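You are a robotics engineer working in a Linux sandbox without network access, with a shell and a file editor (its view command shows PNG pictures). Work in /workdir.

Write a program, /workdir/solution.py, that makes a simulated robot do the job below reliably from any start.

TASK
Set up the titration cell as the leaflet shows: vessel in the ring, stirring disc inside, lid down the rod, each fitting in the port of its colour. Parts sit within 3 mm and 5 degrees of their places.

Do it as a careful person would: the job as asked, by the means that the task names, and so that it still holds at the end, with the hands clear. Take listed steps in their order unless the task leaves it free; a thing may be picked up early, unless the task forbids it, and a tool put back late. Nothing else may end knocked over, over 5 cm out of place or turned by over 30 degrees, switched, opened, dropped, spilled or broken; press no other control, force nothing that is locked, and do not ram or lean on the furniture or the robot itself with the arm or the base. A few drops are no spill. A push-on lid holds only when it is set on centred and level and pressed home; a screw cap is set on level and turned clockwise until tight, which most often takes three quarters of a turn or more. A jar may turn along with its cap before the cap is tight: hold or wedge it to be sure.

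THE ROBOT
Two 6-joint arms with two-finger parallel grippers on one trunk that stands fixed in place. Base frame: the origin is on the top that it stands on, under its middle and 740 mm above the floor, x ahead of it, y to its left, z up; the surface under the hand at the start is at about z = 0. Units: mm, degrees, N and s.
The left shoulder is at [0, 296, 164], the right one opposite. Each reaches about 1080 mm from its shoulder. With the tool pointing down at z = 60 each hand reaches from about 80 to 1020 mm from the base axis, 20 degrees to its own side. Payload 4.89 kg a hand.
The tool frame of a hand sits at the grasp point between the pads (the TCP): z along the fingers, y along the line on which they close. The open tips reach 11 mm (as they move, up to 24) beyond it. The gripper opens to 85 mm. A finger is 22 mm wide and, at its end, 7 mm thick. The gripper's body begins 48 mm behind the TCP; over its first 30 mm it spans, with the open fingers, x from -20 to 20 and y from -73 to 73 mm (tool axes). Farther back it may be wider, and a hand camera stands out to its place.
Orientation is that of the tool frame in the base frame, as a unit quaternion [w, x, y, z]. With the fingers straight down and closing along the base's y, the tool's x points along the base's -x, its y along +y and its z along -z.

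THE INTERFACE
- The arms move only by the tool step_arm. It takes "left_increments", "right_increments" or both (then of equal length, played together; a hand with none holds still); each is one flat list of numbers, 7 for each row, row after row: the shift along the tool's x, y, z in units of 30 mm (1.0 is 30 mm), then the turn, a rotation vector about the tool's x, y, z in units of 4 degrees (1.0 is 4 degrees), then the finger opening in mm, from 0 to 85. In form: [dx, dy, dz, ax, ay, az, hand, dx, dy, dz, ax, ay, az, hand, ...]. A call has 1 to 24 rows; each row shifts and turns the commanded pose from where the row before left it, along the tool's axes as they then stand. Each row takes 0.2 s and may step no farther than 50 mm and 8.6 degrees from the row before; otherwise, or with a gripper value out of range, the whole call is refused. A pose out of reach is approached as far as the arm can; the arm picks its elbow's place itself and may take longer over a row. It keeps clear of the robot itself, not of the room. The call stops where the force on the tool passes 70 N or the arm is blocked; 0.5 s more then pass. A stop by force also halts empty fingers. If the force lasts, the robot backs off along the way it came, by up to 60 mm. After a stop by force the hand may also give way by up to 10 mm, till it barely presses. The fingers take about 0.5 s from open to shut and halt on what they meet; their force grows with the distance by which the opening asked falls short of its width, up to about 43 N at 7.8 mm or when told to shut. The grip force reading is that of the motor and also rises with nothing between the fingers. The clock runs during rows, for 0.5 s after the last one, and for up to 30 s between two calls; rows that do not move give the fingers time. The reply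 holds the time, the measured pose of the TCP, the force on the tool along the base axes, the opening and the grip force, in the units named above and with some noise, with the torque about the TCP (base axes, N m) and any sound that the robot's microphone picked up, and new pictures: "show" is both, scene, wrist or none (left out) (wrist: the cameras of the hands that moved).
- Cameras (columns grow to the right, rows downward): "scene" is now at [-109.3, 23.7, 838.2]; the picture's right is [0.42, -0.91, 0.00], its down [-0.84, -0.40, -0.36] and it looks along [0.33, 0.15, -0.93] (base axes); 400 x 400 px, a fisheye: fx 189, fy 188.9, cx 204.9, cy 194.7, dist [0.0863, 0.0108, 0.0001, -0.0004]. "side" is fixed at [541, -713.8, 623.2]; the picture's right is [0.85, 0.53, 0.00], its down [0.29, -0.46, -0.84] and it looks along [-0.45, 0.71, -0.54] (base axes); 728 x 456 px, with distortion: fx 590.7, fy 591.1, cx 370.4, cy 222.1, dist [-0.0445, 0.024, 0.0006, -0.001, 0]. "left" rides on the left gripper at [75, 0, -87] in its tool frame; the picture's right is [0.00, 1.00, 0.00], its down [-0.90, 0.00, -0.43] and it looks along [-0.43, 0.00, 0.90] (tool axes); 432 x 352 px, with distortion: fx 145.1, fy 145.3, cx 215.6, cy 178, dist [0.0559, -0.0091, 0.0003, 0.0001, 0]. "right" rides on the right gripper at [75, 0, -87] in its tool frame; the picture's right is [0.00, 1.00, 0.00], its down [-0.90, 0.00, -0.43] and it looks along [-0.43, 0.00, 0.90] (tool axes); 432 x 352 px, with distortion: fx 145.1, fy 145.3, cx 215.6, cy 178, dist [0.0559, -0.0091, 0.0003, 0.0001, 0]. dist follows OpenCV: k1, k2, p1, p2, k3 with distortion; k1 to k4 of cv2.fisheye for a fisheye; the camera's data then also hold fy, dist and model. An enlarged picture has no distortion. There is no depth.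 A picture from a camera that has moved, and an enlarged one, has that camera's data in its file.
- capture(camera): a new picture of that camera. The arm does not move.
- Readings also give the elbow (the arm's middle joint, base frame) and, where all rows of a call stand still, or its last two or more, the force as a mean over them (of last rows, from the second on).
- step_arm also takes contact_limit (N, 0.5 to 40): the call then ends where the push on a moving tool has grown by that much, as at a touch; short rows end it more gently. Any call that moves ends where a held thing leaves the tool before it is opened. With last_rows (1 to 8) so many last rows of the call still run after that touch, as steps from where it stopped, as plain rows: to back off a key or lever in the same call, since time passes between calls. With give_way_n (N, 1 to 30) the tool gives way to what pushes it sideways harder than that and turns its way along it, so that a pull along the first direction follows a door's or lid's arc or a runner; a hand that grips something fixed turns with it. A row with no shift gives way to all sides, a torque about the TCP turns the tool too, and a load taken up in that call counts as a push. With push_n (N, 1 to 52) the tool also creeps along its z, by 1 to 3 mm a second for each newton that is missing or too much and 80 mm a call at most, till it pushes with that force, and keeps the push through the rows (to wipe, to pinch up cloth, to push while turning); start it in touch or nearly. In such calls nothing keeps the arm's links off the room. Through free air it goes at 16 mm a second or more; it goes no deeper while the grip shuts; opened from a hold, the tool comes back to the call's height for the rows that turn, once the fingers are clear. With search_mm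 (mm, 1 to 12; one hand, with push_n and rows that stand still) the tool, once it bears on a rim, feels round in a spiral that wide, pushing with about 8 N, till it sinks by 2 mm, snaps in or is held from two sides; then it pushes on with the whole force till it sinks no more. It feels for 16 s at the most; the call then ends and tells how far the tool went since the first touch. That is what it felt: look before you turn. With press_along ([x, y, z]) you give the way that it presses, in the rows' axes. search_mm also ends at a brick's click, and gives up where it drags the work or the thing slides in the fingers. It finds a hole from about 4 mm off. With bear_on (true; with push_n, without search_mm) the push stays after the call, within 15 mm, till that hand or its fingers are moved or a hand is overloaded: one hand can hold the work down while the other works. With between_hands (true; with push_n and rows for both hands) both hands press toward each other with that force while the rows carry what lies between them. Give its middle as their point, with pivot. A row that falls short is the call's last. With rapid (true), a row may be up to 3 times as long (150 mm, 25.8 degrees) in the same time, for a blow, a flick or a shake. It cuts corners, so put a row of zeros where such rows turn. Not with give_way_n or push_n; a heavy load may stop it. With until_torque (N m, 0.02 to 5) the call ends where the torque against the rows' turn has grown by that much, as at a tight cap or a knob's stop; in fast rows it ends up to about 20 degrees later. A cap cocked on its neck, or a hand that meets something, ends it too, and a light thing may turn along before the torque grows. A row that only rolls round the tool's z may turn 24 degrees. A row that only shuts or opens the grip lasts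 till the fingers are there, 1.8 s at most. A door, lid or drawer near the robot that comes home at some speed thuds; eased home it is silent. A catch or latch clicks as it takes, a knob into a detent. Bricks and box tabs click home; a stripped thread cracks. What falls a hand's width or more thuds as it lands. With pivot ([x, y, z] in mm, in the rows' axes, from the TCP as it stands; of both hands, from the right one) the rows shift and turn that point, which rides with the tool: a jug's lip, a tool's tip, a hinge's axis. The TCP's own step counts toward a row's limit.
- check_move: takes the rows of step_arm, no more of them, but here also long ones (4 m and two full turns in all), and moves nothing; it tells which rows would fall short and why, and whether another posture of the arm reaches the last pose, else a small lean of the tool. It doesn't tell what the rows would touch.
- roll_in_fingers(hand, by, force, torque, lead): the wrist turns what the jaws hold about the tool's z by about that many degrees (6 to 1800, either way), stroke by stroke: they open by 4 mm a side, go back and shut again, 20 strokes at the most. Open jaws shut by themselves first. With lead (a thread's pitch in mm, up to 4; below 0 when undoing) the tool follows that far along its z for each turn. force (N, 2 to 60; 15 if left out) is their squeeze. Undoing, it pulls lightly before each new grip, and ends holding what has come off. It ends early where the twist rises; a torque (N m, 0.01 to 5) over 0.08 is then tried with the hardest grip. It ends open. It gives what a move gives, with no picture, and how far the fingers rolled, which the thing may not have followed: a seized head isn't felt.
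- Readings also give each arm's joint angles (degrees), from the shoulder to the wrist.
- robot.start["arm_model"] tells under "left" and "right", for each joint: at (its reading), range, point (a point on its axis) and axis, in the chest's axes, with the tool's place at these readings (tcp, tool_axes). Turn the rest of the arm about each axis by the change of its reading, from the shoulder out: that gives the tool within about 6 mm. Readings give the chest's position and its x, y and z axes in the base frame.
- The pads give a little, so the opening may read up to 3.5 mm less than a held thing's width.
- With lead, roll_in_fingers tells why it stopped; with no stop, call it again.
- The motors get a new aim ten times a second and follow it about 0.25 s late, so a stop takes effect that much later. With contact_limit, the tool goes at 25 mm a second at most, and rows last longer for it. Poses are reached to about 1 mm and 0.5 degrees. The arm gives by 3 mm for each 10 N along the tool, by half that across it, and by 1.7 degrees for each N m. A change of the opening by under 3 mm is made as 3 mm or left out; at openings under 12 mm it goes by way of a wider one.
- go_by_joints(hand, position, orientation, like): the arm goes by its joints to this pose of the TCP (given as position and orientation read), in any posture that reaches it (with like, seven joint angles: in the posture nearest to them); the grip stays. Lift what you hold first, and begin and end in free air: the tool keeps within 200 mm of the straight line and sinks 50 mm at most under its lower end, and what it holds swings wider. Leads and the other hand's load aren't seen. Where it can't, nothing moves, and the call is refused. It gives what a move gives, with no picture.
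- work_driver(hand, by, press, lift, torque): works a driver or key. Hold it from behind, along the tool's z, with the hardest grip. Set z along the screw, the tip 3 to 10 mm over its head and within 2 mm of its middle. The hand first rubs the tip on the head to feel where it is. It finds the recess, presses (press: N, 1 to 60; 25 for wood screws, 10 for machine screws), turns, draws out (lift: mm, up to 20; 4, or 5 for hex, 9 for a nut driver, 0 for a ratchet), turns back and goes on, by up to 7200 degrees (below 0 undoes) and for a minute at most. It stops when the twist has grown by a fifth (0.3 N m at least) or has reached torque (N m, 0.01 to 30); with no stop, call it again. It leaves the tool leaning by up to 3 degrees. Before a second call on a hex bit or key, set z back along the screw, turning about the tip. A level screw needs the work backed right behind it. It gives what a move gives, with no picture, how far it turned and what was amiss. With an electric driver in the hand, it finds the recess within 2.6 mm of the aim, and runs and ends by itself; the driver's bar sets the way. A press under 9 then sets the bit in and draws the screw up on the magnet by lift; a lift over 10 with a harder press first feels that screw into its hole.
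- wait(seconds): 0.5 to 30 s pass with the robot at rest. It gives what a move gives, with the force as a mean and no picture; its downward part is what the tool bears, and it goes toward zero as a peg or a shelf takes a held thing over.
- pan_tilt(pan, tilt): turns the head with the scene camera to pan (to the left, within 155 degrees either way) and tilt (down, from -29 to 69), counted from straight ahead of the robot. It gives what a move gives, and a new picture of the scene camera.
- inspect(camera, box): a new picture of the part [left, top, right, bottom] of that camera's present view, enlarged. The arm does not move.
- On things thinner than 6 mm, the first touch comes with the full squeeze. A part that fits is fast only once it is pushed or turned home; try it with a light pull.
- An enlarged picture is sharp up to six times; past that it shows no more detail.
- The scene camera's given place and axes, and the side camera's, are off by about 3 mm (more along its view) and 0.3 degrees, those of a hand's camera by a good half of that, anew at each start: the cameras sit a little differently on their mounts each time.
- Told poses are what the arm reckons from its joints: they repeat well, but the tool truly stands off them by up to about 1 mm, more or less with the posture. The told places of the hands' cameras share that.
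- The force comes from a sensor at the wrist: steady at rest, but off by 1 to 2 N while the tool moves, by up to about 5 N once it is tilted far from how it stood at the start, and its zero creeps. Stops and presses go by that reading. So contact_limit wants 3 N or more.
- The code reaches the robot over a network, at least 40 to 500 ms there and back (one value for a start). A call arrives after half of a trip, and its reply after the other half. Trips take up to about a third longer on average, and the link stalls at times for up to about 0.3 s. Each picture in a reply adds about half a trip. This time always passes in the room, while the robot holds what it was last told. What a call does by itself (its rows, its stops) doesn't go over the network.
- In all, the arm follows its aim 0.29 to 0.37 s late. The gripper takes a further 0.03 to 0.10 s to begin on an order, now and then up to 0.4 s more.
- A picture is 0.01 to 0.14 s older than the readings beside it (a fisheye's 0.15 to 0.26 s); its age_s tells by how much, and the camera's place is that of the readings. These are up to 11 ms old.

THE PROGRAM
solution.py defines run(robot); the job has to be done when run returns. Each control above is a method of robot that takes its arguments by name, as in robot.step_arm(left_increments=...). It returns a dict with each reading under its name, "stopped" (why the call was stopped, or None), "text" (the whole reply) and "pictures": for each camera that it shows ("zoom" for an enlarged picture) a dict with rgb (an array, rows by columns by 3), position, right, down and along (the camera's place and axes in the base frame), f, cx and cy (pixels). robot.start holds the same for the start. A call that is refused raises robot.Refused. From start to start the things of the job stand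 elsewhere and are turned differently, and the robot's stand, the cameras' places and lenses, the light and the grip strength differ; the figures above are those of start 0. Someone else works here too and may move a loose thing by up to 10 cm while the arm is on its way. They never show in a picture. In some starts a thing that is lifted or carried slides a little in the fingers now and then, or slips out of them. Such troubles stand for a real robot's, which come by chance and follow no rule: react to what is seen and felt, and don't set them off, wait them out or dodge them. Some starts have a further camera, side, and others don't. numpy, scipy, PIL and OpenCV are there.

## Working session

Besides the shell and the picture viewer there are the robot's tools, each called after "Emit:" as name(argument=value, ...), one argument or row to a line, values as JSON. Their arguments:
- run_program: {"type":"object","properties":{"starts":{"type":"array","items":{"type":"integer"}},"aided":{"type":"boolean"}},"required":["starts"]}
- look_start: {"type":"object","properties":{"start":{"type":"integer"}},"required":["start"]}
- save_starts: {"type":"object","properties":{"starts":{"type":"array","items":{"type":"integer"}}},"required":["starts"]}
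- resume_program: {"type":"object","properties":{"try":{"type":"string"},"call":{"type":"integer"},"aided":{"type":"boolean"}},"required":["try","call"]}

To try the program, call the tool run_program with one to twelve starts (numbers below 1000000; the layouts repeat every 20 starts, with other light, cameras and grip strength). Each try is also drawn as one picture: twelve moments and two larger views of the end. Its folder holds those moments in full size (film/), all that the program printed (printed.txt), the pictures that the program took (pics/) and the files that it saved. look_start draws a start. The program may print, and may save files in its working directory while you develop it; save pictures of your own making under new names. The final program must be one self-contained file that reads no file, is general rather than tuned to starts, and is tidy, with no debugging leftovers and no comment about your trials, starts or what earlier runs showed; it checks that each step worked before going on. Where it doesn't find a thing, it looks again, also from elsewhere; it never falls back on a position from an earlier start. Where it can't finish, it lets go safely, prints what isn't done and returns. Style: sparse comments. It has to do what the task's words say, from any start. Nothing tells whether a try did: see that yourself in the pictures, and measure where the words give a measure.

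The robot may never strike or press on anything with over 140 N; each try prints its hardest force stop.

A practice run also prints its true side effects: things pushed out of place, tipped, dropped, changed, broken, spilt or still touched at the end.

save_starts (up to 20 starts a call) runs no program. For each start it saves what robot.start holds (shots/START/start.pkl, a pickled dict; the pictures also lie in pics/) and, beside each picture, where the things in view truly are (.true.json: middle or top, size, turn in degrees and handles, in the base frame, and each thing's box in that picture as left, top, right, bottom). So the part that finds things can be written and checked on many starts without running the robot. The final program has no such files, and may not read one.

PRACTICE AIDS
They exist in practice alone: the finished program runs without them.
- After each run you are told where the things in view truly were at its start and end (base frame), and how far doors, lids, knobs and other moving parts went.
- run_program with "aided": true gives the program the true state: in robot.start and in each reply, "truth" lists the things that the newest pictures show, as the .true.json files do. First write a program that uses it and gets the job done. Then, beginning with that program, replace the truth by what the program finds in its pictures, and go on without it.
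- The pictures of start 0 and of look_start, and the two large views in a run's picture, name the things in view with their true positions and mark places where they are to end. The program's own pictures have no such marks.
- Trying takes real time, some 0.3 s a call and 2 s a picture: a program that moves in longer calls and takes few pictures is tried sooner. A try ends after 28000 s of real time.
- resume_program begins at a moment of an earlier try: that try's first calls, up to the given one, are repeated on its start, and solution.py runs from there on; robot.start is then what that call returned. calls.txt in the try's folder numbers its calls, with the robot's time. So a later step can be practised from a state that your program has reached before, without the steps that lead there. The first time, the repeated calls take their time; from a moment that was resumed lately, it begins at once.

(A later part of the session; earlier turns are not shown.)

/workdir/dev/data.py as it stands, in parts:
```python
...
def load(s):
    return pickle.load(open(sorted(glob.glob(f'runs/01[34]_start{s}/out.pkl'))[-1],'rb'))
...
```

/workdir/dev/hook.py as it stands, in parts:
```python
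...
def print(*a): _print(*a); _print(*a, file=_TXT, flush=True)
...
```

Emit:
run_program(
  starts=[64,67,68],
  aided=true,
)

```text
start 64: the program ran to its end; ended at 856 s after 541 calls; force stops 0; side effects: none; picture: runs/061_start64/film.png
truly, at the start (base frame, mm): titration stand middle [293.0, -14.0, 80.0], turned 111.0 degrees; titration vessel middle [372.0, 364.0, 48.0], turned 126.0 degrees; stirring disc middle [299.0, 312.0, 13.0], turned -75.0 degrees; cell lid middle [342.0, 246.0, 22.0], turned -57.0 degrees; septum plug middle [334.0, -266.0, 76.0], turned -113.0 degrees; dosing tip middle [367.0, -189.0, 61.0], turned -113.0 degrees; platinum electrode middle [317.0, -304.0, 69.0], turned -113.0 degrees; drying tube middle [351.0, -227.0, 102.0], turned -113.0 degrees; titration cell leaflet middle [592.0, -44.0, 133.0], turned -85.0 degrees; lens wipe box middle [640.0, -460.0, 35.0], turned -97.0 degrees; cell parts holder middle [351.0, 264.0, 4.0], turned -75.0 degrees; fitting holder middle [339.0, -245.0, 37.0], turned -113.0 degrees
truly, at the end (base frame, mm): titration stand middle [293.0, -14.0, 80.0], turned 111.0 degrees; titration vessel middle [306.0, -9.0, 86.0], turned 70.0 degrees; stirring disc middle [307.0, -9.0, 55.0], turned -114.0 degrees; cell lid middle [286.0, -16.0, 133.0], turned 111.0 degrees; septum plug middle [323.0, -16.0, 140.0], turned -62.0 degrees; dosing tip middle [313.0, 8.0, 125.0], turned -141.0 degrees; platinum electrode middle [299.0, -24.0, 133.0], turned -73.0 degrees; drying tube middle [290.0, -1.0, 166.0], turned 67.0 degrees; lens wipe box middle [640.0, -460.0, 35.0], turned -97.0 degrees
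septum plug: it slipped out of the fingers
septum plug: it slipped out of the fingers
dosing tip: it slipped out of the fingers
dosing tip: it slipped out of the fingers
drying tube: it slipped out of the fingers
drying tube: it slipped out of the fingers
The cell is set up.
views 176 cpu 126

start 67: the program ran to its end; ended at 919 s after 466 calls; force stops 0; side effects: none; picture: runs/061_start67/film.png
truly, at the start (base frame, mm): titration stand middle [307.0, -170.0, 80.0], turned 106.0 degrees; titration vessel middle [303.0, 218.0, 48.0], turned -102.0 degrees; stirring disc middle [239.0, 232.0, 13.0], turned -102.0 degrees; cell lid middle [294.0, 101.0, 22.0], turned 114.0 degrees; septum plug middle [307.0, -420.0, 76.0], turned -95.0 degrees; dosing tip middle [314.0, -336.0, 61.0], turned -95.0 degrees; platinum electrode middle [303.0, -462.0, 69.0], turned -95.0 degrees; drying tube middle [310.0, -378.0, 102.0], turned -95.0 degrees; titration cell leaflet middle [534.0, -131.0, 133.0], turned -85.0 degrees; cell parts holder middle [263.0, 165.0, 4.0], turned -102.0 degrees; lens wipe box middle [590.0, -610.0, 35.0], turned -97.0 degrees
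truly, at the end (base frame, mm): titration stand middle [307.0, -170.0, 80.0], turned 106.0 degrees; titration vessel middle [320.0, -166.0, 86.0], turned -131.0 degrees; stirring disc middle [322.0, -165.0, 55.0], turned -123.0 degrees; cell lid middle [299.0, -172.0, 133.0], turned 106.0 degrees; septum plug middle [336.0, -174.0, 140.0], turned -3.0 degrees; dosing tip middle [328.0, -150.0, 125.0], turned 0.0 degrees; platinum electrode middle [311.0, -181.0, 133.0], turned 47.0 degrees; drying tube middle [304.0, -157.0, 166.0], turned 11.0 degrees; label tape roll middle [590.0, 390.0, 10.0], turned -90.0 degrees; titration cell leaflet middle [557.0, -128.0, 133.0], turned -86.0 degrees
dosing tip: it slipped out of the fingers
platinum electrode: it slipped out of the fingers
The cell is set up.
views 140 cpu 77

start 68: the program ran to its end; ended at 2808 s after 1353 calls; force stops 0; side effects: none; picture: runs/061_start68/film.png
truly, at the start (base frame, mm): titration stand middle [335.0, 46.0, 80.0], turned -177.0 degrees; titration vessel middle [341.0, 409.0, 48.0], turned -105.0 degrees; stirring disc middle [277.0, 427.0, 13.0], turned -105.0 degrees; cell lid middle [337.0, 274.0, 22.0], turned 39.0 degrees; septum plug middle [317.0, -181.0, 76.0], turned -76.0 degrees; dosing tip middle [296.0, -99.0, 61.0], turned -76.0 degrees; platinum electrode middle [327.0, -221.0, 69.0], turned -76.0 degrees; drying tube middle [307.0, -140.0, 102.0], turned -76.0 degrees; titration cell leaflet middle [558.0, 166.0, 133.0], turned -97.0 degrees; fitting holder middle [308.0, -161.0, 37.0], turned -76.0 degrees; lens wipe box middle [640.0, -410.0, 35.0], turned -97.0 degrees; cell parts holder middle [298.0, 359.0, 4.0], turned -105.0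 degrees
truly, at the end (base frame, mm): titration stand middle [335.0, 46.0, 80.0], turned -177.0 degrees; titration vessel middle [336.0, 60.0, 86.0], turned -178.0 degrees; stirring disc middle [336.0, 60.0, 55.0], turned -105.0 degrees; cell lid middle [336.0, 39.0, 133.0], turned -179.0 degrees; septum plug middle [348.0, 73.0, 140.0], turned -104.0 degrees; dosing tip middle [394.0, 72.0, 7.0], turned -176.0 degrees; platinum electrode middle [327.0, -221.0, 69.0], turned -76.0 degrees; drying tube middle [307.0, -140.0, 102.0], turned -76.0 degrees; fitting holder middle [308.0, -161.0, 37.0], turned -76.0 degrees; titration cell leaflet middle [558.0, 166.0, 133.0], turned -97.0 degrees
stirring disc: it has been moved
dosing tip: it slipped out of the fingers
dosing tip: it is not to be found
dosing tip: it is not to be found
dosing tip: it is not to be found
dosing tip: it is not to be found
dosing tip: it is not to be found
dosing tip: it is not to be found
dosing tip: it is not to be found
dosing tip: it is not to be found
dev time limit
views 609 cpu 867
```

```bash
cd /workdir; grep -B12 -A3 -m1 "truth titration cell leaflet" runs/061_start67/log.txt | grep -v sight_load | sed -E 's/ \([0-9.]+s\)$//; s/ +/ /g' | cut -c1-160; echo =====; awk '/DROPPING dosing/{f=1} f' runs/061_start68/log.txt | grep -v "sight_load\|find_cell\|release\|SOUND\|offset_from_seat .* None\| insert v" | sed -E 's/ \([0-9.]+s\)$//; s/ +/ /g' | cut -c1-150 | head -26; python - <<'EOF'
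import pickle
L=pickle.load(open('runs/061_start68/log.pkl','rb'))
import itertools
k=[i for i,v in enumerate(L['views']) if v['caller'][-2]=='part_guesses'][0]
for i in range(k-14,k+40):
    v=L['views'][i]; g=max([f['g'] for f in L['fits'] if i in f['views'] and f['who']=='fit_fallen']+[0])
    print(i, v['caller'][-2][:6], v['side'][0], v['tool'][:2,3].round().tolist(), round(g,2), end=' | ')
EOF
```

```text
[380 744] free_spot [272.6 88.4 8. ]
[381 744] easiest [275.1 89.8 36.7] tilt 42 roll -155
[382 751] truth platinum electrode HAND [-34. 0.2 -7.2] 113.0 97
[383 752] truth platinum electrode HAND [-34.2 -0.3 -7.1] 122.0 93
[386 764] play stopped in row 10 (right hand): the force on the tool changed by as mu {'contact_limit': 5} at [276. 90.1 34.4] F [1.0, -0.6, -0.3]
[388 768] truth platinum electrode base [250. 75. 16.] 120.0 90
[388 768] release 32 -> 32.3
[394 778] fit#802 find_cell v[118, 119] g0.84 at [ 320.9 -166.1 0. ] tilt 0.0 hd 106.3 moved [0.1 0.1 0. ]
[394 778] offset_from_seat platinum electrode None g0.11 #804
[398 785] locate platinum electrode [254.4 77.1 15.3 -23.4 87.8 23.4] g0.67 #942
[399 785] plan_grasp platinum electrode bite 8.0 tool [293.2 99.3 33.8] tilt 50 lean 40 roll 11 swing -47/60
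[402 805] truth titration cell leaflet base [ 557. -128. 133.] -86.0 0
[403 805] fit#943 pick v[122] g0.82 at [254.7 77.9 15.4] tilt 89.1 hd 30.0 moved [0.2 0.9 0.4]
[403 805] fit#944 pick v[120, 121, 122] g0.68 at [254.4 77.3 14.9] tilt 90.0 hd 29.8 moved [-0. 0.2 -0.4]
[406 812] take platinum electrode opening 14.4 held [ 14.1 0. 45.4 0.4 -140.1 -0. ]
=====
[260 462] DROPPING dosing tip [391.9 119. 266.7]
[261 466] truth dosing tip HAND [ -2. 72.5 260.9] -176.0 90
[262 468] truth dosing tip base [394. 72. 7.] -176.0 90
dosing tip: it slipped out of the fingers
[270 478] fit#376 locate v[83, 84] g0.02 at [ 298.5 -100.3 76.5] tilt 0.6 hd -0.0 moved [2.2 0.1 0.6]
[278 488] scan dosing tip False [ 306. -141.7 73. ] g0.43 [456.7 52. 74.1] g0.11
[278 488] scan platinum electrode False [ 327.1 -223.1 74.4] g0.74 [ 287.6 -248.4 74. ] g0.13
[278 488] scan drying tube False [ 306.6 -141.4 74.4] g0.73
[282 494] fit#393 locate v[89, 90] g0.27 at [ 306.6 -141.3 72.2] tilt 0.7 hd -0.0 moved [ 0.5 0.4 -0.8]
[286 500] fit#394 locate v[91, 92] g0.09 at [461. 58.3 74.4] tilt 0.8 hd 0.0 moved [4.4 6.5 0.3]
[286 500] scan dosing tip True [444.2 67. 29. ] g0.00 [318.2 -8. 57. ] g0.00 [ 288.2 -143. 85. ] g0.00
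[310 553] scan dosing tip False [ 306.2 -141.4 72.8] g0.54
[314 559] fit#812 locate v[105, 106] g0.30 at [ 307.4 -141.8 71.7] tilt 1.4 hd 0.0 moved [ 1.6 -0.3 -1.1]
[314 559] scan dosing tip True [444.2 67. 29. ] g0.00 [318.2 -8. 50. ] g0.00 [ 291.2 -143. 85. ] g0.00
[338 613] scan dosing tip False [ 307. -142.2 72.5] g0.32 [535.2 309.1 73.8] g0.18
[342 620] fit#1233 locate v[119, 120] g0.27 at [ 306.6 -141.3 72.1] tilt 0.7 hd -0.0 moved [-0.5 0.9 -0.4]
[347 628] fit#1234 locate v[121, 122] g0.11 at [538.5 307.6 73.5] tilt 2.0 hd -0.0 moved [ 2.9 -1.3 -0.3]
[347 628] scan dosing tip True [378.2 40. 15. ] g0.00 [447.2 67. 29. ] g0.00 [471.2 85. 57. ] g0.00
[369 682] scan dosing tip False 
[369 682] scan dosing tip True [447.2 67. 29. ] g0.00 [471.2 85. 57. ] g0.00 [477.2 55. 50. ] g0.00
dosing tip: it is not to be found
[390 736] fit#2072 locate v[141, 142] g0.30 at [ 306.8 -141.6 72.3] tilt 1.5 hd -0.0 moved [ 0.6 0.3 -0.7]
[394 742] fit#2073 locate v[143, 144] g0.11 at [461. 58.1 74.8] tilt 0.5 hd 0.0 moved [4.2 6.3 0.7]
[402 752] scan dosing tip False [ 306.1 -141.7 72.8] g0.42 [422.3 58.3 74.1] g0.15
[402 752] scan platinum electrode False [ 327.2 -223.2 74.4] g0.74
[402 752] scan drying tube False [ 306.7 -141.4 74.3] g0.73
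85 take_s r [330.0, 10.0] 0 | 86 take_s r [330.0, -110.0] 0 | 87 take_s r [330.0, -230.0] 0 | 88 take_s r [332.0, -342.0] 0 | 89 look r [269.0, -71.0] 0 | 90 look r [343.0, -213.0] 0 | 91 look r [407.0, 116.0] 0 | 92 look r [505.0, -12.0] 0 | 93 look r [410.0, 130.0] 0.27 | 94 look r [510.0, 4.0] 0.27 | 95 look r [282.0, 52.0] 0.22 | 96 look r [386.0, -70.0] 0.22 | 97 look r [267.0, -73.0] 0.25 | 98 look r [341.0, -214.0] 0.25 | 99 part_g r [288.0, -332.0] 0 | 100 part_g r [260.0, -320.0] 0 | 101 part_g r [259.0, -190.0] 0 | 102 part_g r [260.0, -60.0] 0 | 103 part_g r [259.0, 70.0] 0 | 104 part_g r [260.0, 200.0] 0 | 105 look r [269.0, -70.0] 0 | 106 look r [344.0, -212.0] 0 | 107 look r [410.0, 130.0] 0.24 | 108 look r [510.0, 4.0] 0.24 | 109 look r [281.0, 52.0] 0.22 | 110 look r [386.0, -69.0] 0.22 | 111 look r [270.0, -72.0] 0.25 | 112 look r [343.0, -214.0] 0.25 | 113 part_g r [450.0, -367.0] 0 | 114 part_g r [431.0, -320.0] 0 | 115 part_g r [431.0, -190.0] 0 | 116 part_g r [431.0, -60.0] 0 | 117 part_g r [431.0, 71.0] 0 | 118 part_g r [431.0, 200.0] 0 | 119 look r [270.0, -72.0] 0 | 120 look r [344.0, -213.0] 0 | 121 look l [531.0, 389.0] 0 | 122 look l [538.0, 229.0] 0 | 123 look r [342.0, 101.0] 0.39 | 124 look r [446.0, -21.0] 0.39 | 125 look r [413.0, 130.0] 0.26 | 126 look r [512.0, 4.0] 0.26 | 127 look r [438.0, 148.0] 0.26 | 128 look r [537.0, 22.0] 0.26 | 129 part_g l [354.0, 346.0] 0 | 130 part_g l [330.0, 320.0] 0 | 131 part_g l [330.0, 190.0] 0 | 132 part_g l [330.0, 60.0] 0 | 133 look r [414.0, 131.0] 0.26 | 134 look r [513.0, 4.0] 0.26 | 135 look r [438.0, 148.0] 0.25 | 136 look r [537.0, 21.0] 0.25 | 137 look r [446.0, 120.0] 0.24 | 138 look r [540.0, -10.0] 0.24 | 
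```

```bash
cd /workdir && cat build.sh && wc -l src/*.py && cat src/a_head.py && cat src/e_job.py
```

```text
#!/bin/bash
cd /workdir
cat src/*.py > solution.py
if [ "$1" = dev ]; then cat dev/hook.py >> solution.py; fi
python -m py_compile solution.py && wc -l solution.py
   83 src/a_head.py
  176 src/b_shapes.py
  304 src/c_vision.py
  221 src/d_arm.py
  701 src/e_job.py
 1485 total
"""Sets up the titration cell: vessel, stirring disc, lid and the four fittings.

Things are found by matching outlines and colours of simple models in the hand
cameras' pictures. Poses are 4 x 4 matrices in the base frame; mm and degrees.
"""
import itertools

import cv2
import numpy as np
from numpy.linalg import inv, norm
from scipy.spatial.transform import Rotation

UP = np.array([0.0, 0.0, 1.0])


class Trouble(Exception):
    """A step did not go as planned; it may be tried again."""


# ---------------------------------------------------------------- geometry

def pose(place=(0, 0, 0), turn=(0, 0, 0)):
    T = np.eye(4)
    T[:3, :3] = Rotation.from_rotvec(np.array(turn, float), degrees=True).as_matrix()
    T[:3, 3] = place
    return T


def turn_of(T):
    return Rotation.from_matrix(T[:3, :3]).as_rotvec(degrees=True)


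def spin(angle):
    return pose(turn=(0, 0, angle))


def pitch(angle):
    return pose(turn=(0, angle, 0))


def rise(height):
    return pose((0, 0, height))


def apply(T, points):
    return np.asarray(points, float) @ T[:3, :3].T + T[:3, 3]


def unit(v):
    return v / np.maximum(norm(v, axis=-1, keepdims=True), 1e-9)


def distances(points, others):
    """From each point to the nearest of the others."""
    return norm(points[:, None] - others, axis=2).min(1)


def angle_between(a, b):
    return np.degrees(np.arctan2(norm(np.cross(a, b)), np.dot(a, b)))


def tilt_of(T):
    return angle_between(T[:3, 2], UP)


def heading_of(T):
    return np.degrees(np.arctan2(T[1, 0] - T[0, 1], T[0, 0] + T[1, 1]))


def wrap(angle):
    return (angle + 180) % 360 - 180


def grid(xs, ys, z):
    x, y = np.meshgrid(xs, ys)
    return np.dstack([x, y, np.full(x.shape, z)])


def circle(radius, z, count, x=0.0, y=0.0):
    a = (np.arange(count) + 0.5) * 2 * np.pi / count
    return np.c_[x + radius * np.cos(a), y + radius * np.sin(a), np.full(count, z)]


# --------------------------------------------------------------------- job

SEEN = 0.4          # the grade from which a fit counts as a sighting
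DISC_SEEN = 0.55    # the same for the disc, whose few edges fit many things
HIGH = 330          # the hand's height for looking round, well over the leaflet
FAR = 475           # a wrist that is lower than that reaches no farther ahead
STANDOFF = 45
TOUCH = 5
STEEPEST = 24       # the most that the vessel is tipped
RACK_BELOW = np.vstack([circle(22, z, 12) for z in range(-70, -5, 12)])
LEANS = (0, 5, -5, 10, -10, 20, -20, 30, -30, 40, -40, 45, -45)
STEEP_LEANS = tuple(side * lean for lean in range(60, 181, 15) for side in (1, -1))
ATTITUDES = [spin(a) @ pitch(tilt) for tilt in range(0, 181, 18)
             for a in np.arange(0, 360, 20 / max(np.sin(np.radians(tilt)), 0.01))]


def resting_poses(part, fallen):
    """The ways a part may stand, as poses about the origin."""
    if part is LID:
        return [rise(20 if fallen else 26) @ spin(a) @ pose((0, ROD, 0)) for a in range(0, 360, 15)]
    return [rise(RACK_TOP if part in FITTINGS else 6)]


def in_rack(part, T):
    return part in FITTINGS and tilt_of(T) < 20


def visible_shape(part, T):
    if part is DISC:
        return part.shaded
    return part.socketed if in_rack(part, T) else part.shape


def fit_standing(part, guess, views):
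    spread = (3, 3, 1, 1, 1, 0) if in_rack(part, guess) else (4, 4, 4, 8, 8, 6)
    return fit(visible_shape(part, guess), guess, views, spread)


def fit_disc(middle, views):
    """Tries every attitude; a tilt has to fit clearly better than lying flat."""
    guesses = [pose(middle) @ T @ pose(-DISC.head) for T in ATTITUDES if tilt_of(T) < 91]
    T, value = best_fit(DISC.shaded, guesses, views, (2, 2, 3, 5, 5, 5))
    flat = fit(DISC.shaded, pose(apply(T, DISC.head) - DISC.head), views, (2, 2, 3, 0, 0, 0))
    return flat if flat[1] > value - 0.05 else (T, value)


def fit_fallen(part, head, views):
    """The same for a part that has fallen, and most likely lies on its side."""
    guesses = [pose(head) @ T @ pose(-part.head) for T in ATTITUDES]
    lying = [T for T in guesses if abs(tilt_of(T) - 90) < 1]
    flat = best_fit(part.shape, lying, views, (5, 5, 8, 0, 0, 8))
    T, value = best_fit(part.shape, guesses, views, (4, 4, 8, 8, 8, 8))
    return flat if flat[1] > value - 0.1 else (T, value)


def settled(part, T):
    """T without what the fit cannot tell: a slight tilt, and a round part's turn."""
    middle, axis = apply(T, part.shape.middle), T[:3, 2]
    if part is DISC and axis[2] < 0:
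        axis = -axis
    tilt, way = angle_between(UP, axis), np.degrees(np.arctan2(axis[1], axis[0]))
    if tilt < 4:
        tilt = way = 0
    turn = heading_of(T) - way if part is LID else 0
    return pose(middle) @ spin(way) @ pitch(tilt) @ spin(turn) @ pose(-part.shape.middle)


def ways_to_hold(part, tilt):
    """Poses of the part in the tool frame, each with a cost."""
    if part is LID:
        turns = {side + off: abs(off) / 10 + (side == 90)
                 for side in (90, 270) for off in (0, 15, -15, 30, -30)}
    else:
        turns = dict.fromkeys(range(0, 360, 15), 0)
    steep = part is not LID and tilt > (0 if part is DISC else 30)
    for turn, cost in turns.items():
        for lean in LEANS + (STEEP_LEANS if steep else ()):
            for shift in (0, 5, -5) if part is DISC else (0,):
                yield (pose((shift, 0, 0)) @ inv(part.hold(turn, lean)),
                       cost + min(abs(lean), 45) / 8 + abs(shift) / 5)


def off_flat(part, held):
    """How far the part is from lying flat while the fingers point down."""
    lean = np.degrees(np.arctan2(held[0, 2], held[2, 2]))
    return wrap(2 * (lean if part is DISC else lean - 90)) / 2


def askew(part, held):
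    """Whether it is held so that the hand could not bring it to its seat."""
    if part is DISC:
        return abs(off_flat(part, held)) > 6 or abs(apply(held, part.head)[0]) > 2.5
    return part is not LID and angle_between(held[:3, 2], -UP) > 51


def tipping(way, angle):
    """Tips the vessel about the disc's level, so that its floor slopes down this way."""
    return rise(9) @ pose(turn=angle * unit(np.cross(UP, way))) @ rise(-9)


def disc_in(vessel, shape, views):
    """Where the disc lies flat in the vessel, relative to the middle of its floor, or None."""
    vessel = fit(VESSEL.shaded, vessel, views, (0.6, 0.6, 0.6, 0, 0, 0))[0]
    floor = vessel @ inv(VESSEL.seat) @ DISC.seat
    guesses = [floor] + [floor @ pose(place) for place in circle(11, 0, 6)]
    T, value = best_fit(shape, guesses, views, (4, 4, 1, 0, 0, 0))
    return inv(floor) @ T if value > DISC_SEEN else None


def kept_off(tool, openings, floor, tray):
    """The tool's pose, raised until the fingers clear the floor and the tray."""
    tool = rise(max(0, floor + 2 - min(lowest_of_hand(tool, gap) for gap in openings))) @ tool
    while min(clearance(tool, gap, tray) for gap in openings) < 1.5:
        tool = rise(1) @ tool
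    return tool


class Job:
    """Keeps what is known of the scene: the cell's pose, and sightings of the loose parts."""

    def __init__(self, robot):
        self.left, self.right = Arm(robot, 'left'), Arm(robot, 'right')
        self.refused = robot.Refused
        self.active, self.ready = None, []
        self.cell, self.seated = None, []
        self.sightings, self.homes, self.blocked = {}, {}, []
        self.disc_inside, self.coaxings, self.faults = False, 0, []
        self.ceiling = ROD_TOP + 15

    # ------------------------------------------------------------ moving

    def above(self, arm, T):
        """T, raised until hand and load pass over everything on the table."""
        return rise(max(0, self.ceiling - arm.lowest(T))) @ T

    def travel(self, arm, goal):
        lifted = self.above(arm, arm.aim)
        if lifted[2, 3] > arm.aim[2, 3] + 2:
            arm.go(lifted, 25)
        goal = self.above(arm, goal)
        tightest = max(arm.path(arm.aim, goal, 30), key=lambda T: norm(arm.eased(T) - T))
        if norm(arm.eased(tightest) - tightest) > 10:
            arm.go(self.above(arm, arm.eased(tightest)))
        arm.go(goal)

    def approach(self, arm, goal):
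        self.travel(arm, goal)
        if arm.go(goal, 5, TOUCH):
            raise Trouble('something is in the way')

    def park(self, arm):
        self.travel(arm, pose((540, 385 * arm.sign, 450)) @ DOWN)

    def use(self, arm):
        """Gives the table to this arm; the first time, it calibrates and looks over its side."""
        if self.active is not arm:
            self.park(self.right if arm is self.left else self.left)
            self.active = arm
        if arm not in self.ready:
            self.travel(arm, pose((330, 130 * arm.sign, HIGH)) @ DOWN)
            table = np.median(arm.picture(circle(240, 0, 12, 290, 130 * arm.sign))['rgb'], (0, 1))
            arm.white = (table / table.mean()).astype(np.float32)
            self.calibrate(arm)
            self.take_stock(arm)
            self.ready.append(arm)
        return arm

    # ------------------------------------------------------------ seeing

    def survey(self, arm, lanes, x=330):
        arm.swing_limit, views = BLIND_SWING, []
        for y in lanes:
            self.travel(arm, arm.eased(pose((x, y * arm.sign, HIGH)) @ DOWN))
            views.append(View(arm.picture(circle(240, 0, 12, x - 40, y * arm.sign)), arm))
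        return views

    def look(self, arm, shape, T, roll=0, back=0, aside=80, height=HIGH):
        """Two enlarged views of a thing, from either side."""
        over = arm.upright((*apply(T, shape.middle)[:2], height), roll)
        stations = [over @ pose((-back, side, 0)) for side in (aside, -aside)]
        shift = max((arm.eased(S)[:3, 3] - S[:3, 3] for S in stations), key=norm)
        views = []
        for station in stations:
            self.travel(arm, arm.eased(pose(shift) @ station))
            views.append(arm.view(shape, T))
        return views

    def cell_shape(self, painted=False):
        """What shows best of the cell: the stand, or once it is on, the lid."""
        shapes = [part.shape.shifted(part.seat[:3, 3]) for part in self.seated if part is not DISC]
        shapes = shapes[1:] if LID in self.seated else [STAND] + shapes
        return Shape(sum((s.walls for s in shapes), []), sum((s.rings for s in shapes), []),
                     shapes[0].paint if painted else [], shapes[0].middle)

    def cell_guesses(self, arm):
        """Where to look for the cell: where last seen, then wherever a survey shows it."""
        if self.cell is not None:
            yield self.cell
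        shape = self.cell_shape(painted=True)
        rests = [spin(a) for a in range(0, 360, 20)]
        for x in (330, 300, 220, 430):
            views = self.survey(arm, (140, 0, -140) if x == 330 else (210, 80, -50, -180), x)
            found = [(None, 0)]
            for T in candidates(shape, rests, views, lambda places: 1, keep=4):
                seen = showing(views, apply(T, shape.middle))
                T = fit(shape, T, seen, (3, 3, 2, 0, 0, 8))[0]
                found.append(fit(shape, best_heading(shape, T, seen), seen, (1, 1, 2, 0, 0, 3)))
            T, value = max(found, key=lambda f: f[1])
            if value > SEEN:
                yield pose((*T[:2, 3], 0)) @ spin(heading_of(T))
        raise Trouble('the stand is not to be found')

    def find_cell(self, arm, roll=0, back=55, aside=60, hiders=()):
        shape = self.cell_shape().behind(hiders)
        for guess in self.cell_guesses(arm):
            views = self.look(arm, shape, guess, roll, back, aside, height=0)
            T, value = fit(shape, guess, views, (3, 3, 0, 0, 0, 3))
            grades = [grade(shape, T, [view]) for view in views if view.shows(shape, T)]
            if value > SEEN and min(grades, default=value) > 0.8 * SEEN:
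                self.cell = T
                return views

    def calibrate(self, arm):
        """Finds how the camera sits on the hand, from views all round the cell."""
        shape = self.cell_shape()
        for guess in self.cell_guesses(arm):
            views = []
            for roll, height in ((-135, 200), (-45, 250), (45, 200), (135, 250)):
                self.travel(arm, arm.upright(guess[:3, 3] + height * UP, roll))
                views.append(arm.view(shape, guess))
            fits = [fit(shape, guess, [view], (5, 5, 4, 0, 0, 3))[0] for view in views]
            place = np.mean([T[:3, 3] for T in fits], 0) * (1, 1, 0)
            turn = np.median([heading_of(inv(guess) @ T) for T in fits])
            shift = np.mean([(place - T[:3, 3]) @ view.camera[:3, :3]
                             for T, view in zip(fits, views)], 0)
            for view in views:
                view.camera = view.camera @ pose(shift)
            T = refine(shape, pose(place) @ spin(heading_of(guess) + turn), views, pose(place),
                       (3, 3, 0, 0, 0, 3), mount=(2, 2, 2, 0.3, 0.3, 0.3))
            if min(grade(shape, T, [view]) for view in views) > SEEN:
                self.cell, arm.correction = T, inv(views[0].told) @ views[0].camera
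                return

    def scan(self, part, views, fallen):
        """The likeliest poses of a loose part in the views of a survey."""
        def allowed(places):
            return norm(places[:, :2] - self.cell[:2, 3], axis=1) > 50

        if part is DISC:
            return [pose(place) @ rise(-5) for place in bright_spots(views, 11, 4 * fallen)[:4]]
        if fallen and part is not LID:
            spots = coloured_spots(views, part.shape.paint[0][0], self.cell_shape(), self.cell)
            return [pose(place) @ pitch(90) @ pose(-part.head) for place in spots]
        rests = resting_poses(part, fallen)
        found = [fit_standing(part, T, showing(views, apply(T, part.shape.middle)))
                 for T in candidates(visible_shape(part, rests[0]), rests, views, allowed)]
        poses = []
        for T, value in sorted(found, key=lambda f: -f[1]):
            middle = apply(T, part.shape.middle)
            if value > 0.1 and all(norm(middle - apply(U, part.shape.middle)) > 15 for U in poses):
                poses.append(T)
        return poses[:2]

    def take_stock(self, arm):
        """Surveys the arm's own side for the loose parts that belong there."""
        views = self.survey(arm, (-10, 110, 230, 350))
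        for part in PARTS:
            if part not in self.seated and self.arm_for(part) is arm:
                self.sightings[part] = self.scan(part, views, fallen=False)
        return views

    def arm_for(self, part, y=0):
        """The arm on the part's usual side, unless it lies well over on the other."""
        return self.left if y > (100 if part in FITTINGS else -100) else self.right
< truncated lines 370-483 >
...ints) for up in (0, 20))
            cost = self.strain(arm, tool) + max(0, 8 - room)
            if room > 0.5 and np.isfinite(cost):
                options.append((cost, turn))
        return [turn for _, turn in sorted(options)]

    def plan_grasp(self, arm, part, tray):
        """The tool's pose for taking the part, or None if there is no room."""
        T = self.sightings[part][0]
        skin = apply(T, part.shape.skin)
        points = np.vstack([self.obstacles([part], T[:3, 3]), skin])
        floor = T[2, 3] if in_rack(part, T) else max(skin[:, 2].min(), 0)
        options = []
        for held, cost in ways_to_hold(part, tilt_of(T)):
            tool = T @ inv(held)
            if np.isinf(self.strain(arm, tool)):
                continue
            tool = kept_off(tool, (part.width, part.gape), floor, tray)
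            tool = tool @ pose((0, (inv(tool) @ T)[1, 3], 0))
            held = inv(tool) @ T
            bite = part.bite(held)
            room = min(clearance(tool @ rise(-back), part.gape, points) for back in (0, 20, 40))
            if bite > 3 and room > 1:
                cost += self.strain(arm, tool) + 0.8 * max(0, 7 - bite) + max(0, 7 - room)
                options.append((cost + 12 * askew(part, held), tool))
        for _, tool in sorted(options, key=lambda option: option[0])[:60]:
            before = tool @ rise(-STANDOFF)
            held = inv(tool) @ T
            if part is DISC or askew(part, held) or self.seat_turns(arm, part, held):
                if arm.reaches(self.above(arm, before), before, tool):
                    return tool

    def plan_tipping(self, arm):
        """A hold on the seated vessel that lets the camera look in, and a lift to tip it freely."""
        seat = self.cell @ VESSEL.seat
        points = self.obstacles([VESSEL], seat[:3, 3])
        options = []
        for turn, lift in itertools.product(range(0, 360, 15), (32, 52, 72)):
            hold = VESSEL.hold(turn, 25)
            tools = [seat @ hold @ rise(-back) for back in (STANDOFF, 20, 0)]
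            tipped = [rise(lift) @ seat @ tipping(way, STEEPEST) @ hold for way in circle(1, 0, 8)]
            room = min([clearance(T, VESSEL.gape, points) for T in tools]
                       + [clearance(T, VESSEL.width, points) for T in tipped])
            cost = max(self.strain(arm, T) for T in tools + tipped) + lift / 40
            if room > 5 and np.isfinite(cost):
                options.append((cost, lift, tools, tipped))
        for _, lift, tools, tipped in sorted(options, key=lambda option: option[0]):
            if arm.reaches(self.above(arm, tools[0]), *tools, *tipped):
                return tools[-1], lift
        raise Trouble('there is no way to tip the vessel')

    # ---------------------------------------------------------- handling

    def pick(self, part):
        arm, views = self.locate(part)
        T = self.sightings[part][0]
        tray = on_tray(T[:3, 3], 60, 3, views)
        if part is ELECTRODE:   # its own blue passes for the tray's
            tray = tray[distances(tray, apply(T, part.shape.skin)) > 6]
        tool = self.plan_grasp(arm, part, tray)
        if tool is None:
            return self.draw_out(arm, part, T, tray)
        shape, held = visible_shape(part, T), inv(tool) @ T
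        arm.grip = part.gape
        self.approach(arm, tool @ rise(-STANDOFF))
        view = arm.view(shape, T)
        if fit(shape, T, [view], (1.5, 1.5, 1, 2, 2, 1))[1] < 0.8 * SEEN:
            raise Trouble('it has been moved')
        T = fit(shape, T, views + [view], (1, 1, 1, 0, 0, 0))[0]
        if arm.go(T @ inv(held), 4, TOUCH):
            tips = [(0, y * (part.gape / 2 + 4), finger_reach(part.gape)) for y in (-1, 1)]
            arm.go(arm.tool @ rise(-1.5), touch=TOUCH)
            if part.bite(inv(arm.tool) @ T) < 3:
                self.blocked.append(apply(arm.tool, tips))
                arm.go(arm.aim @ rise(-STANDOFF), 10)
                raise Trouble('a finger met something')
        self.sightings[part] = []
        arm.take(part, T)
        self.sightings[part], self.blocked = [T], []
        self.homes.setdefault(part, T)
        arm.go(rise(part.entry + 8 if in_rack(part, T) else 25) @ arm.aim, 10)

    def draw_out(self, arm, part, T, tray):
        """Drags a small part that leaves the fingers no room into the open, under their tips."""
        if part in (VESSEL, LID) or in_rack(part, T):
            raise Trouble('there is no way to take hold of it')
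        spots = apply(T, [part.head] if part is DISC else [part.head, -8 * UP])
        points = self.obstacles([part], spots[0])
        shunned = np.vstack([points, tray]) if spots[0, 2] < TRAY_TOP + 3 else points
        ways = circle(45, 0, 24)
        way = ways[distances(spots[0] + ways, shunned).argmax()]
        tools = [pose(spot) @ spin(turn) @ pitch(180 + lean) @ rise(-finger_reach(0))
                 for spot in spots for turn in range(0, 360, 15) for lean in (0, 15, -15, 30, -30)]
        options = [(0, [rise(STANDOFF) @ tool, tool, pose(way) @ tool]) for tool in tools]
        over, tool, _ = self.easiest(arm, options, 0, points)
        arm.grip = 0.0
        self.approach(arm, over)
        arm.go(tool, 3, TOUCH)
        pressed = rise(-1.5) @ arm.tool
        arm.go(pressed, touch=15)
        arm.go(pose(way) @ pressed, 4, 15)
        self.sightings[part] = [pose(way / 2) @ T]

    def set_down(self, arm, goal):
        """Lowers the hand to about the goal, till it or its load bears, and lets go."""
        part = arm.part
        self.approach(arm, rise(12) @ goal)
        arm.go(rise(-10) @ goal, 2, TOUCH)
        arm.go(rise(0.5) @ arm.tool)
        self.sightings[part] = [arm.tool @ arm.held]
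        arm.release(part.gape)
        arm.go(arm.aim @ rise(-STANDOFF), 10)

    def free_spot(self, arm):
        """A bare place on the tray that the hand reaches with its fingers upright."""
        home = self.homes[VESSEL][:3, 3]
        views = self.survey(arm, arm.sign * (home[1] - np.array([120, 0])))
        spots, points = on_tray(home, 200, 10, views, margin=28), self.obstacles([arm.part])
        arm.mind(points)
        if not len(spots):
            raise Trouble('there is no room to lay it flat')
        room = distances(spots[:, :2], points[:, :2])
        away = norm(spots[:, :2] - arm.foot, axis=1)
        return spots[np.argmax(np.minimum(room, 80) - 3 * np.abs(away - np.clip(away, 265, 740)))]

    def lay_flat(self, arm):
        """Lays a part that is held askew on the tray, head outward, to be taken afresh."""
        part, spot = arm.part, self.free_spot(arm)
        options = []
        for heading in range(0, 360, 15):
            tool = spin(heading) @ DOWN @ pitch(-np.clip(off_flat(part, arm.held), -42, 42))
            tool = pose((*spot[:2] - apply(tool @ arm.held, part.head)[:2], 0)) @ tool
            tool = rise(spot[2] - arm.lowest(tool)) @ tool
            outward = (tool @ arm.held)[:2, 2] @ np.sign(spot[:2])
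            options.append((-2 * outward, [rise(up) @ tool for up in (50, 25, 0)]))
        self.set_down(arm, self.easiest(arm, options, part.gape, self.obstacles([part], spot))[-1])

    def lower(self, arm, part, goal):
        """Lowers the part until it bears; tells how far it stayed above its seat."""
        if part is DISC:
            arm.go(goal, 2, TOUCH)
        elif arm.go(rise(1.5) @ goal, 2, 14):
            if part is PLUG:
                arm.press(25)
        elif not arm.go(rise(-7) @ goal, 1, 4):
            raise Trouble('its seat is not under it')
        return arm.tool[2, 3] - goal[2, 3]

    def insert(self, arm, part):
        self.travel(arm, arm.upright(arm.aim[:3, 3], np.clip(arm.roll_at(arm.aim), -150, 150)))
        self.sight_load(arm)
        if askew(part, arm.held):
            return self.lay_flat(arm)
        turns = self.seat_turns(arm, part, arm.held)
        roll = arm.roll_at(self.seat_pose(part, arm.held, turns[0])) if turns else 0
        self.find_cell(arm, np.clip(roll, -135, 135))
        for turn in self.seat_turns(arm, part, arm.held):
            goal = self.seat_pose(part, arm.held, turn)
            if arm.reaches(self.above(arm, goal), goal):
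                break
        else:
            self.put_back(arm)
            raise Trouble('it could not be brought to its seat as it was held')
        hover = rise(part.entry - part.drop + 7)
        self.approach(arm, hover @ goal)
        self.sight_load(arm)
        shape = self.cell_shape()
        view = arm.view(shape, self.cell)
        if view.shows(shape, self.cell):
            if fit(shape, self.cell, [view], (1.5, 1.5, 0, 0, 0, 1))[1] < 0.7 * SEEN:
                raise Trouble('the stand has been moved')
            self.cell = fit(shape, self.cell, [view], (0.6, 0.6, 0, 0, 0, 0.3))[0]
        goal = self.seat_pose(part, arm.held, turn)
        arm.go(hover @ goal, 2, TOUCH)
        self.seat_load(arm, goal)

    def seat_load(self, arm, goal):
        """Lowers the load into its seat, feeling for it if need be, and lets go."""
        part = arm.part
        near_enough = {DISC: 10, LID: 4, PLUG: 10}.get(part, 7)
        searches = [] if part is DISC else [0, 4]
        while self.lower(arm, part, goal) > near_enough:
            if not searches and part is PLUG:
                break   # lifted again, a wedged plug would take the lid along
            if not searches:
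                raise Trouble('it does not go into its seat')
            arm.press(8, searches.pop(0))
            goal[:2, 3] = arm.tool[:2, 3]
        self.ceiling = max(self.ceiling, part.seat[2, 3] + part.top + 15)
        arm.release(part.width + part.slack)
        if part is DISC:
            self.shed_disc(arm)
            self.disc_inside = True
        arm.go(arm.aim @ rise(-35), 8)

    def shed_disc(self, arm):
        """Draws the fingers in from the vessel's wall, and feels that the disc has left them."""
        for _ in range(4):
            arm.set_grip(15)
            if arm.opening < 18:
                return
            arm.go(rise(7) @ arm.aim, 4)
            arm.set_grip(DISC.width + DISC.slack)

    def centre_disc(self, arm):
        """Lifts the vessel, coaxes the disc to the middle of its floor, and sets it back."""
        tool, lift = self.plan_tipping(arm)
        arm.grip = VESSEL.gape
        self.approach(arm, tool @ rise(-STANDOFF))
        if arm.go(tool, 4, TOUCH):
            raise Trouble('a finger met the vessel')
        arm.take(VESSEL, self.cell @ VESSEL.seat)
        self.seated.remove(VESSEL)
        arm.go(rise(lift) @ arm.aim, 10)
        self.coax_disc(arm)
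        goal = self.cell @ VESSEL.seat @ inv(arm.held)
        arm.go(rise(VESSEL.entry + 7) @ goal, 4, TOUCH)
        self.seat_load(arm, goal)

    def coax_disc(self, arm):
        """Tips the vessel in short pulses, each steeper or flatter as the last slide tells."""
        angle, last = 15, None
        for count in range(40):
            views = self.sight_load(arm)
            offset = disc_in(arm.tool @ arm.held, DISC.shaded, views)
            if offset is None:
                # Standing on its edge, it topples when it is made to run against the wall.
                arm.rock(tipping(spin(137 * count)[:3, 0], STEEPEST), dwell=3)
                angle, last = 15, None
                continue
            place = offset[:2, 3]
            if norm(place) < 1:
                return
            slide = 2 if last is None else np.clip((last - place) @ unit(last), 0, 5)
            angle = np.clip(angle + min(0.85 * norm(place), 3) - slide, 10, STEEPEST)
            arm.rock(tipping((*-place, 0), angle))
            last = place

    def put_back(self, arm):
        self.set_down(arm, self.sightings[arm.part][0] @ inv(arm.held))

    def press_home(self, arm, part, height):
        """Presses on the top of a fitting with the shut fingers."""
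        top = apply(self.cell @ part.seat, (part.top + finger_reach(0)) * UP)
        options = [(0, [arm.upright(top, roll)]) for roll in range(-150, 151, 15)]
        tool = self.easiest(arm, options, 0, self.obstacles([part, VESSEL, LID], top))[0]
        arm.grip = 0.0
        self.approach(arm, rise(height + 8) @ tool)
        arm.go(rise(-5) @ tool, 2, TOUCH)
        arm.press(45 if part is PLUG else 20)
        arm.go(rise(30) @ arm.aim, 10)
        arm.set_grip(60)

    def confirm(self, arm, part, offset):
        """Whether the part is in its seat; a fitting that stands proud is pressed home."""
        centred = norm(offset[:2, 3]) < 3.5 and tilt_of(offset) < 6
        if centred and part in FITTINGS and (part is PLUG or offset[2, 3] > 2):
            self.press_home(arm, part, offset[2, 3])
            offset = self.offset_from_seat(arm, part)
            if offset is None or offset[2, 3] > 3:
                raise Trouble('it does not go home')
        self.sightings[part] = [self.cell @ part.seat @ offset]
        return centred and offset[2, 3] < 3

    def settle_disc(self, arm, offset):
        """The disc falls the last of its way and may bounce aside; then it is brought back."""
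        if offset is None or norm(offset[:2, 3]) > 2:
            self.coaxings += 1
            if self.coaxings <= 3:
                return self.centre_disc(arm)
            self.faults.append('centring the stirring disc')
        self.seated.append(DISC)

    def advance(self, arm, part):
        """Does whichever stage is due for this part."""
        if arm.part:
            return self.insert(arm, part)
        offset = self.offset_from_seat(arm, part) if part in self.homes else None
        if part is DISC and (offset is not None or self.disc_inside):
            self.settle_disc(arm, offset)
        elif offset is not None and self.confirm(arm, part, offset):
            self.seated.append(part)
        else:
            self.disc_inside = False
            self.pick(part)

    def assemble(self):
        for arm in (self.left, self.right):
            arm.go(rise(max(0, HIGH - arm.aim[2, 3])) @ arm.aim)
        self.use(self.left)
        stages = dict.fromkeys(PARTS, 0)
        while len(self.seated) < len(PARTS) and max(stages.values()) < 20:
            part = PARTS[len(self.seated)]
            stages[part] += 1
            try:
                self.advance(self.active, part)
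            except (Trouble, self.refused) as trouble:
                print(f'{part.name}: {trouble}')

    def withdraw(self, arm):
        if arm.part:
            self.put_back(arm)
        self.park(arm)


def run(robot):
    job = Job(robot)
    for stage in (job.assemble, lambda: job.withdraw(job.left), lambda: job.withdraw(job.right)):
        try:
            stage()
        except (Trouble, robot.Refused) as trouble:
            print(trouble)
    missing = job.faults + [part.name for part in PARTS if part not in job.seated]
    print('Not done: ' + ', '.join(missing) if missing else 'The cell is set up.')
```

```bash
cd /workdir && sed -n 278,405p src/e_job.py
```

```text
        usual = self.arm_for(part)
        if usual not in self.ready:
            self.use(usual)
        yield from self.sightings[part]
        views = self.take_stock(self.use(usual))
        yield from self.sightings[part]
        yield from self.scan(part, views, fallen=True)
        across = (460, 320, 190, 60, -70, -200)
        other = self.left if usual is self.right else self.right
        for arm, x, lanes in ((usual, 260, across), (usual, 430, across), (other, 330, across[:4])):
            views = self.survey(self.use(arm), lanes, x)
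            for fallen in (False, True):
                yield from self.scan(part, views, fallen)
        raise Trouble('it is not to be found')

    def locate(self, part):
        """Finds a loose part, with the arm that is to take it."""
        for guess in self.part_guesses(part):
            head = apply(guess, part.head)
            arm = self.use(self.arm_for(part, head[1]))
            arm.mind(self.obstacles([]))
            views = self.look(arm, visible_shape(part, guess), guess)
            if part is DISC:
                T, value = fit_disc(head, views)
            elif part is not LID and tilt_of(guess) > 45:
                T, value = fit_fallen(part, head, views)
            else:
                T, value = fit_standing(part, guess, views)
            if value > (DISC_SEEN if part is DISC else SEEN):
                self.sightings[part] = [settled(part, T)]
                return arm, views

    def sight_load(self, arm):
        """Measures how the part sits in the fingers, in case it has slid."""
        part = arm.part
        views = [arm.view(part.shaded, arm.tool @ arm.held)]
        T = arm.tool @ arm.held
        frame = T @ rise(part.pinch) @ spin(np.degrees(np.arctan2(-arm.held[1, 0], arm.held[1, 1])))
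        tilt, turn = 0 if part is DISC else 6, 4 if part is LID else 0
        best = fit(part.shaded, T, views, (0.4, 0, 0.4, 0, 0.3, 0), frame)[1]
        # One view tells little about depth, so a freer fit has to be clearly better.
        for across, margin in ((0.3, 0.05 if part is LID else 0.12), (3, 0.15)):
            slid, value = fit(part.shaded, T, views, (across, 0, 4, 0, tilt, turn), frame)
            if value > max(best + margin, SEEN):
                best, arm.held = value, inv(arm.tool) @ slid
        return views

    def offset_from_seat(self, arm, part):
        """Where the part is seen, relative to its seat; None if it is not seen there."""
        own = part.shape.shifted(part.seat[:3, 3])
        back, aside = (75, 22) if part is DISC else (55, 60)
        roll = np.clip(arm.roll_at(arm.aim), -120, 120)
        views = self.find_cell(arm, roll, back, aside, own.walls)
        if part is DISC:
            return disc_in(self.cell @ VESSEL.seat, DISC.shape, views)
        seat = self.cell @ part.seat
        others = self.cell_shape().shifted(-part.seat[:3, 3]).walls
        shape = (part.socketed if part in FITTINGS else part.shape).behind(others)
        T, value = best_fit(shape, [seat, seat @ rise(9)], views, (2, 2, 4, 2, 2, 2))
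        return inv(seat) @ T if value > SEEN and T[2, 3] > seat[2, 3] - 3 else None

    # ---------------------------------------------------------- planning

    def obstacles(self, without, near=None):
        clouds = [apply(self.cell, np.vstack([STAND_BASE, STAND.skin]))] + self.blocked
        for part in PARTS:
            seen = self.sightings.get(part, [])[:1]
            homes = [self.homes[part]] if part in self.homes else seen
            clouds += [apply(T, RACK_BELOW) for T in homes if in_rack(part, T)]
            if part not in without:
                places = [self.cell @ part.seat] if part in self.seated else seen
                clouds += [apply(T, part.shape.skin) for T in places]
        points = np.vstack(clouds)
        return points if near is None else points[norm(points - near, axis=1) < 280]

    def strain(self, arm, tool):
        """A cost for an awkward posture; infinite for one that the arm cannot take."""
        roll, tilt = abs(arm.roll_at(tool)), angle_between(tool[:3, 2], -UP)
        ahead, _, height = apply(tool, WRIST)
        cramp = np.interp(height, (272, 317, 442), (252, 228, 195)) - norm(arm.wrist_offset(tool))
        if (roll > ROLL_LIMIT or tilt > 52 or cramp > 25 or arm.swing_at(tool) > arm.swing_limit
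                or (ahead > FAR and height < HIGH - 30)):
            return np.inf
        return roll / 100 + tilt / 40 + max(0, cramp + 5) / 4

    def easiest(self, arm, options, opening, points):
        """Of the options (a cost and a list of poses), the poses that suit the hand best."""
        ranked = []
        for cost, tools in options:
            room = min(clearance(T, opening, points) for T in tools)
            cost += max(self.strain(arm, T) for T in tools) + max(0, 12 - room)
            if room > 1 and np.isfinite(cost):
                ranked.append((cost, tools))
        for _, tools in sorted(ranked, key=lambda option: option[0]):
            if arm.reaches(self.above(arm, tools[0]), *tools):
                return tools
        raise Trouble('there is no room for the hand')

    def seat_pose(self, part, held, turn):
        """The tool's pose with the part at its seat, or as near as the finger tips allow."""
        tool = self.cell @ part.seat @ rise(part.drop) @ spin(turn) @ inv(held)
        floor = LID_TOP + 1 if part in FITTINGS else 0
        return rise(max(0, floor - lowest_of_hand(tool, part.width))) @ tool

    def seat_turns(self, arm, part, held):
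        """The turns about the seat's axis that leave the hand room, best first."""
        points = self.obstacles([part, VESSEL, LID], apply(self.cell, part.seat[:3, 3]))
        opening, options = part.width + part.slack, []
        for turn in [0] if part is LID else range(0, 360, 15):
            tool = self.seat_pose(part, held, turn)
            room = min(clearance(rise(up) @ tool, opening, points) for up in (0, 20))
            cost = self.strain(arm, tool) + max(0, 8 - room)
            if room > 0.5 and np.isfinite(cost):
                options.append((cost, turn))
        return [turn for _, turn in sorted(options)]

    def plan_grasp(self, arm, part, tray):
        """The tool's pose for taking the part, or None if there is no room."""
        T = self.sightings[part][0]
        skin = apply(T, part.shape.skin)
        points = np.vstack([self.obstacles([part], T[:3, 3]), skin])
        floor = T[2, 3] if in_rack(part, T) else max(skin[:, 2].min(), 0)
        options = []
        for held, cost in ways_to_hold(part, tilt_of(T)):
            tool = T @ inv(held)
            if np.isinf(self.strain(arm, tool)):
                continue
            tool = kept_off(tool, (part.width, part.gape), floor, tray)
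```

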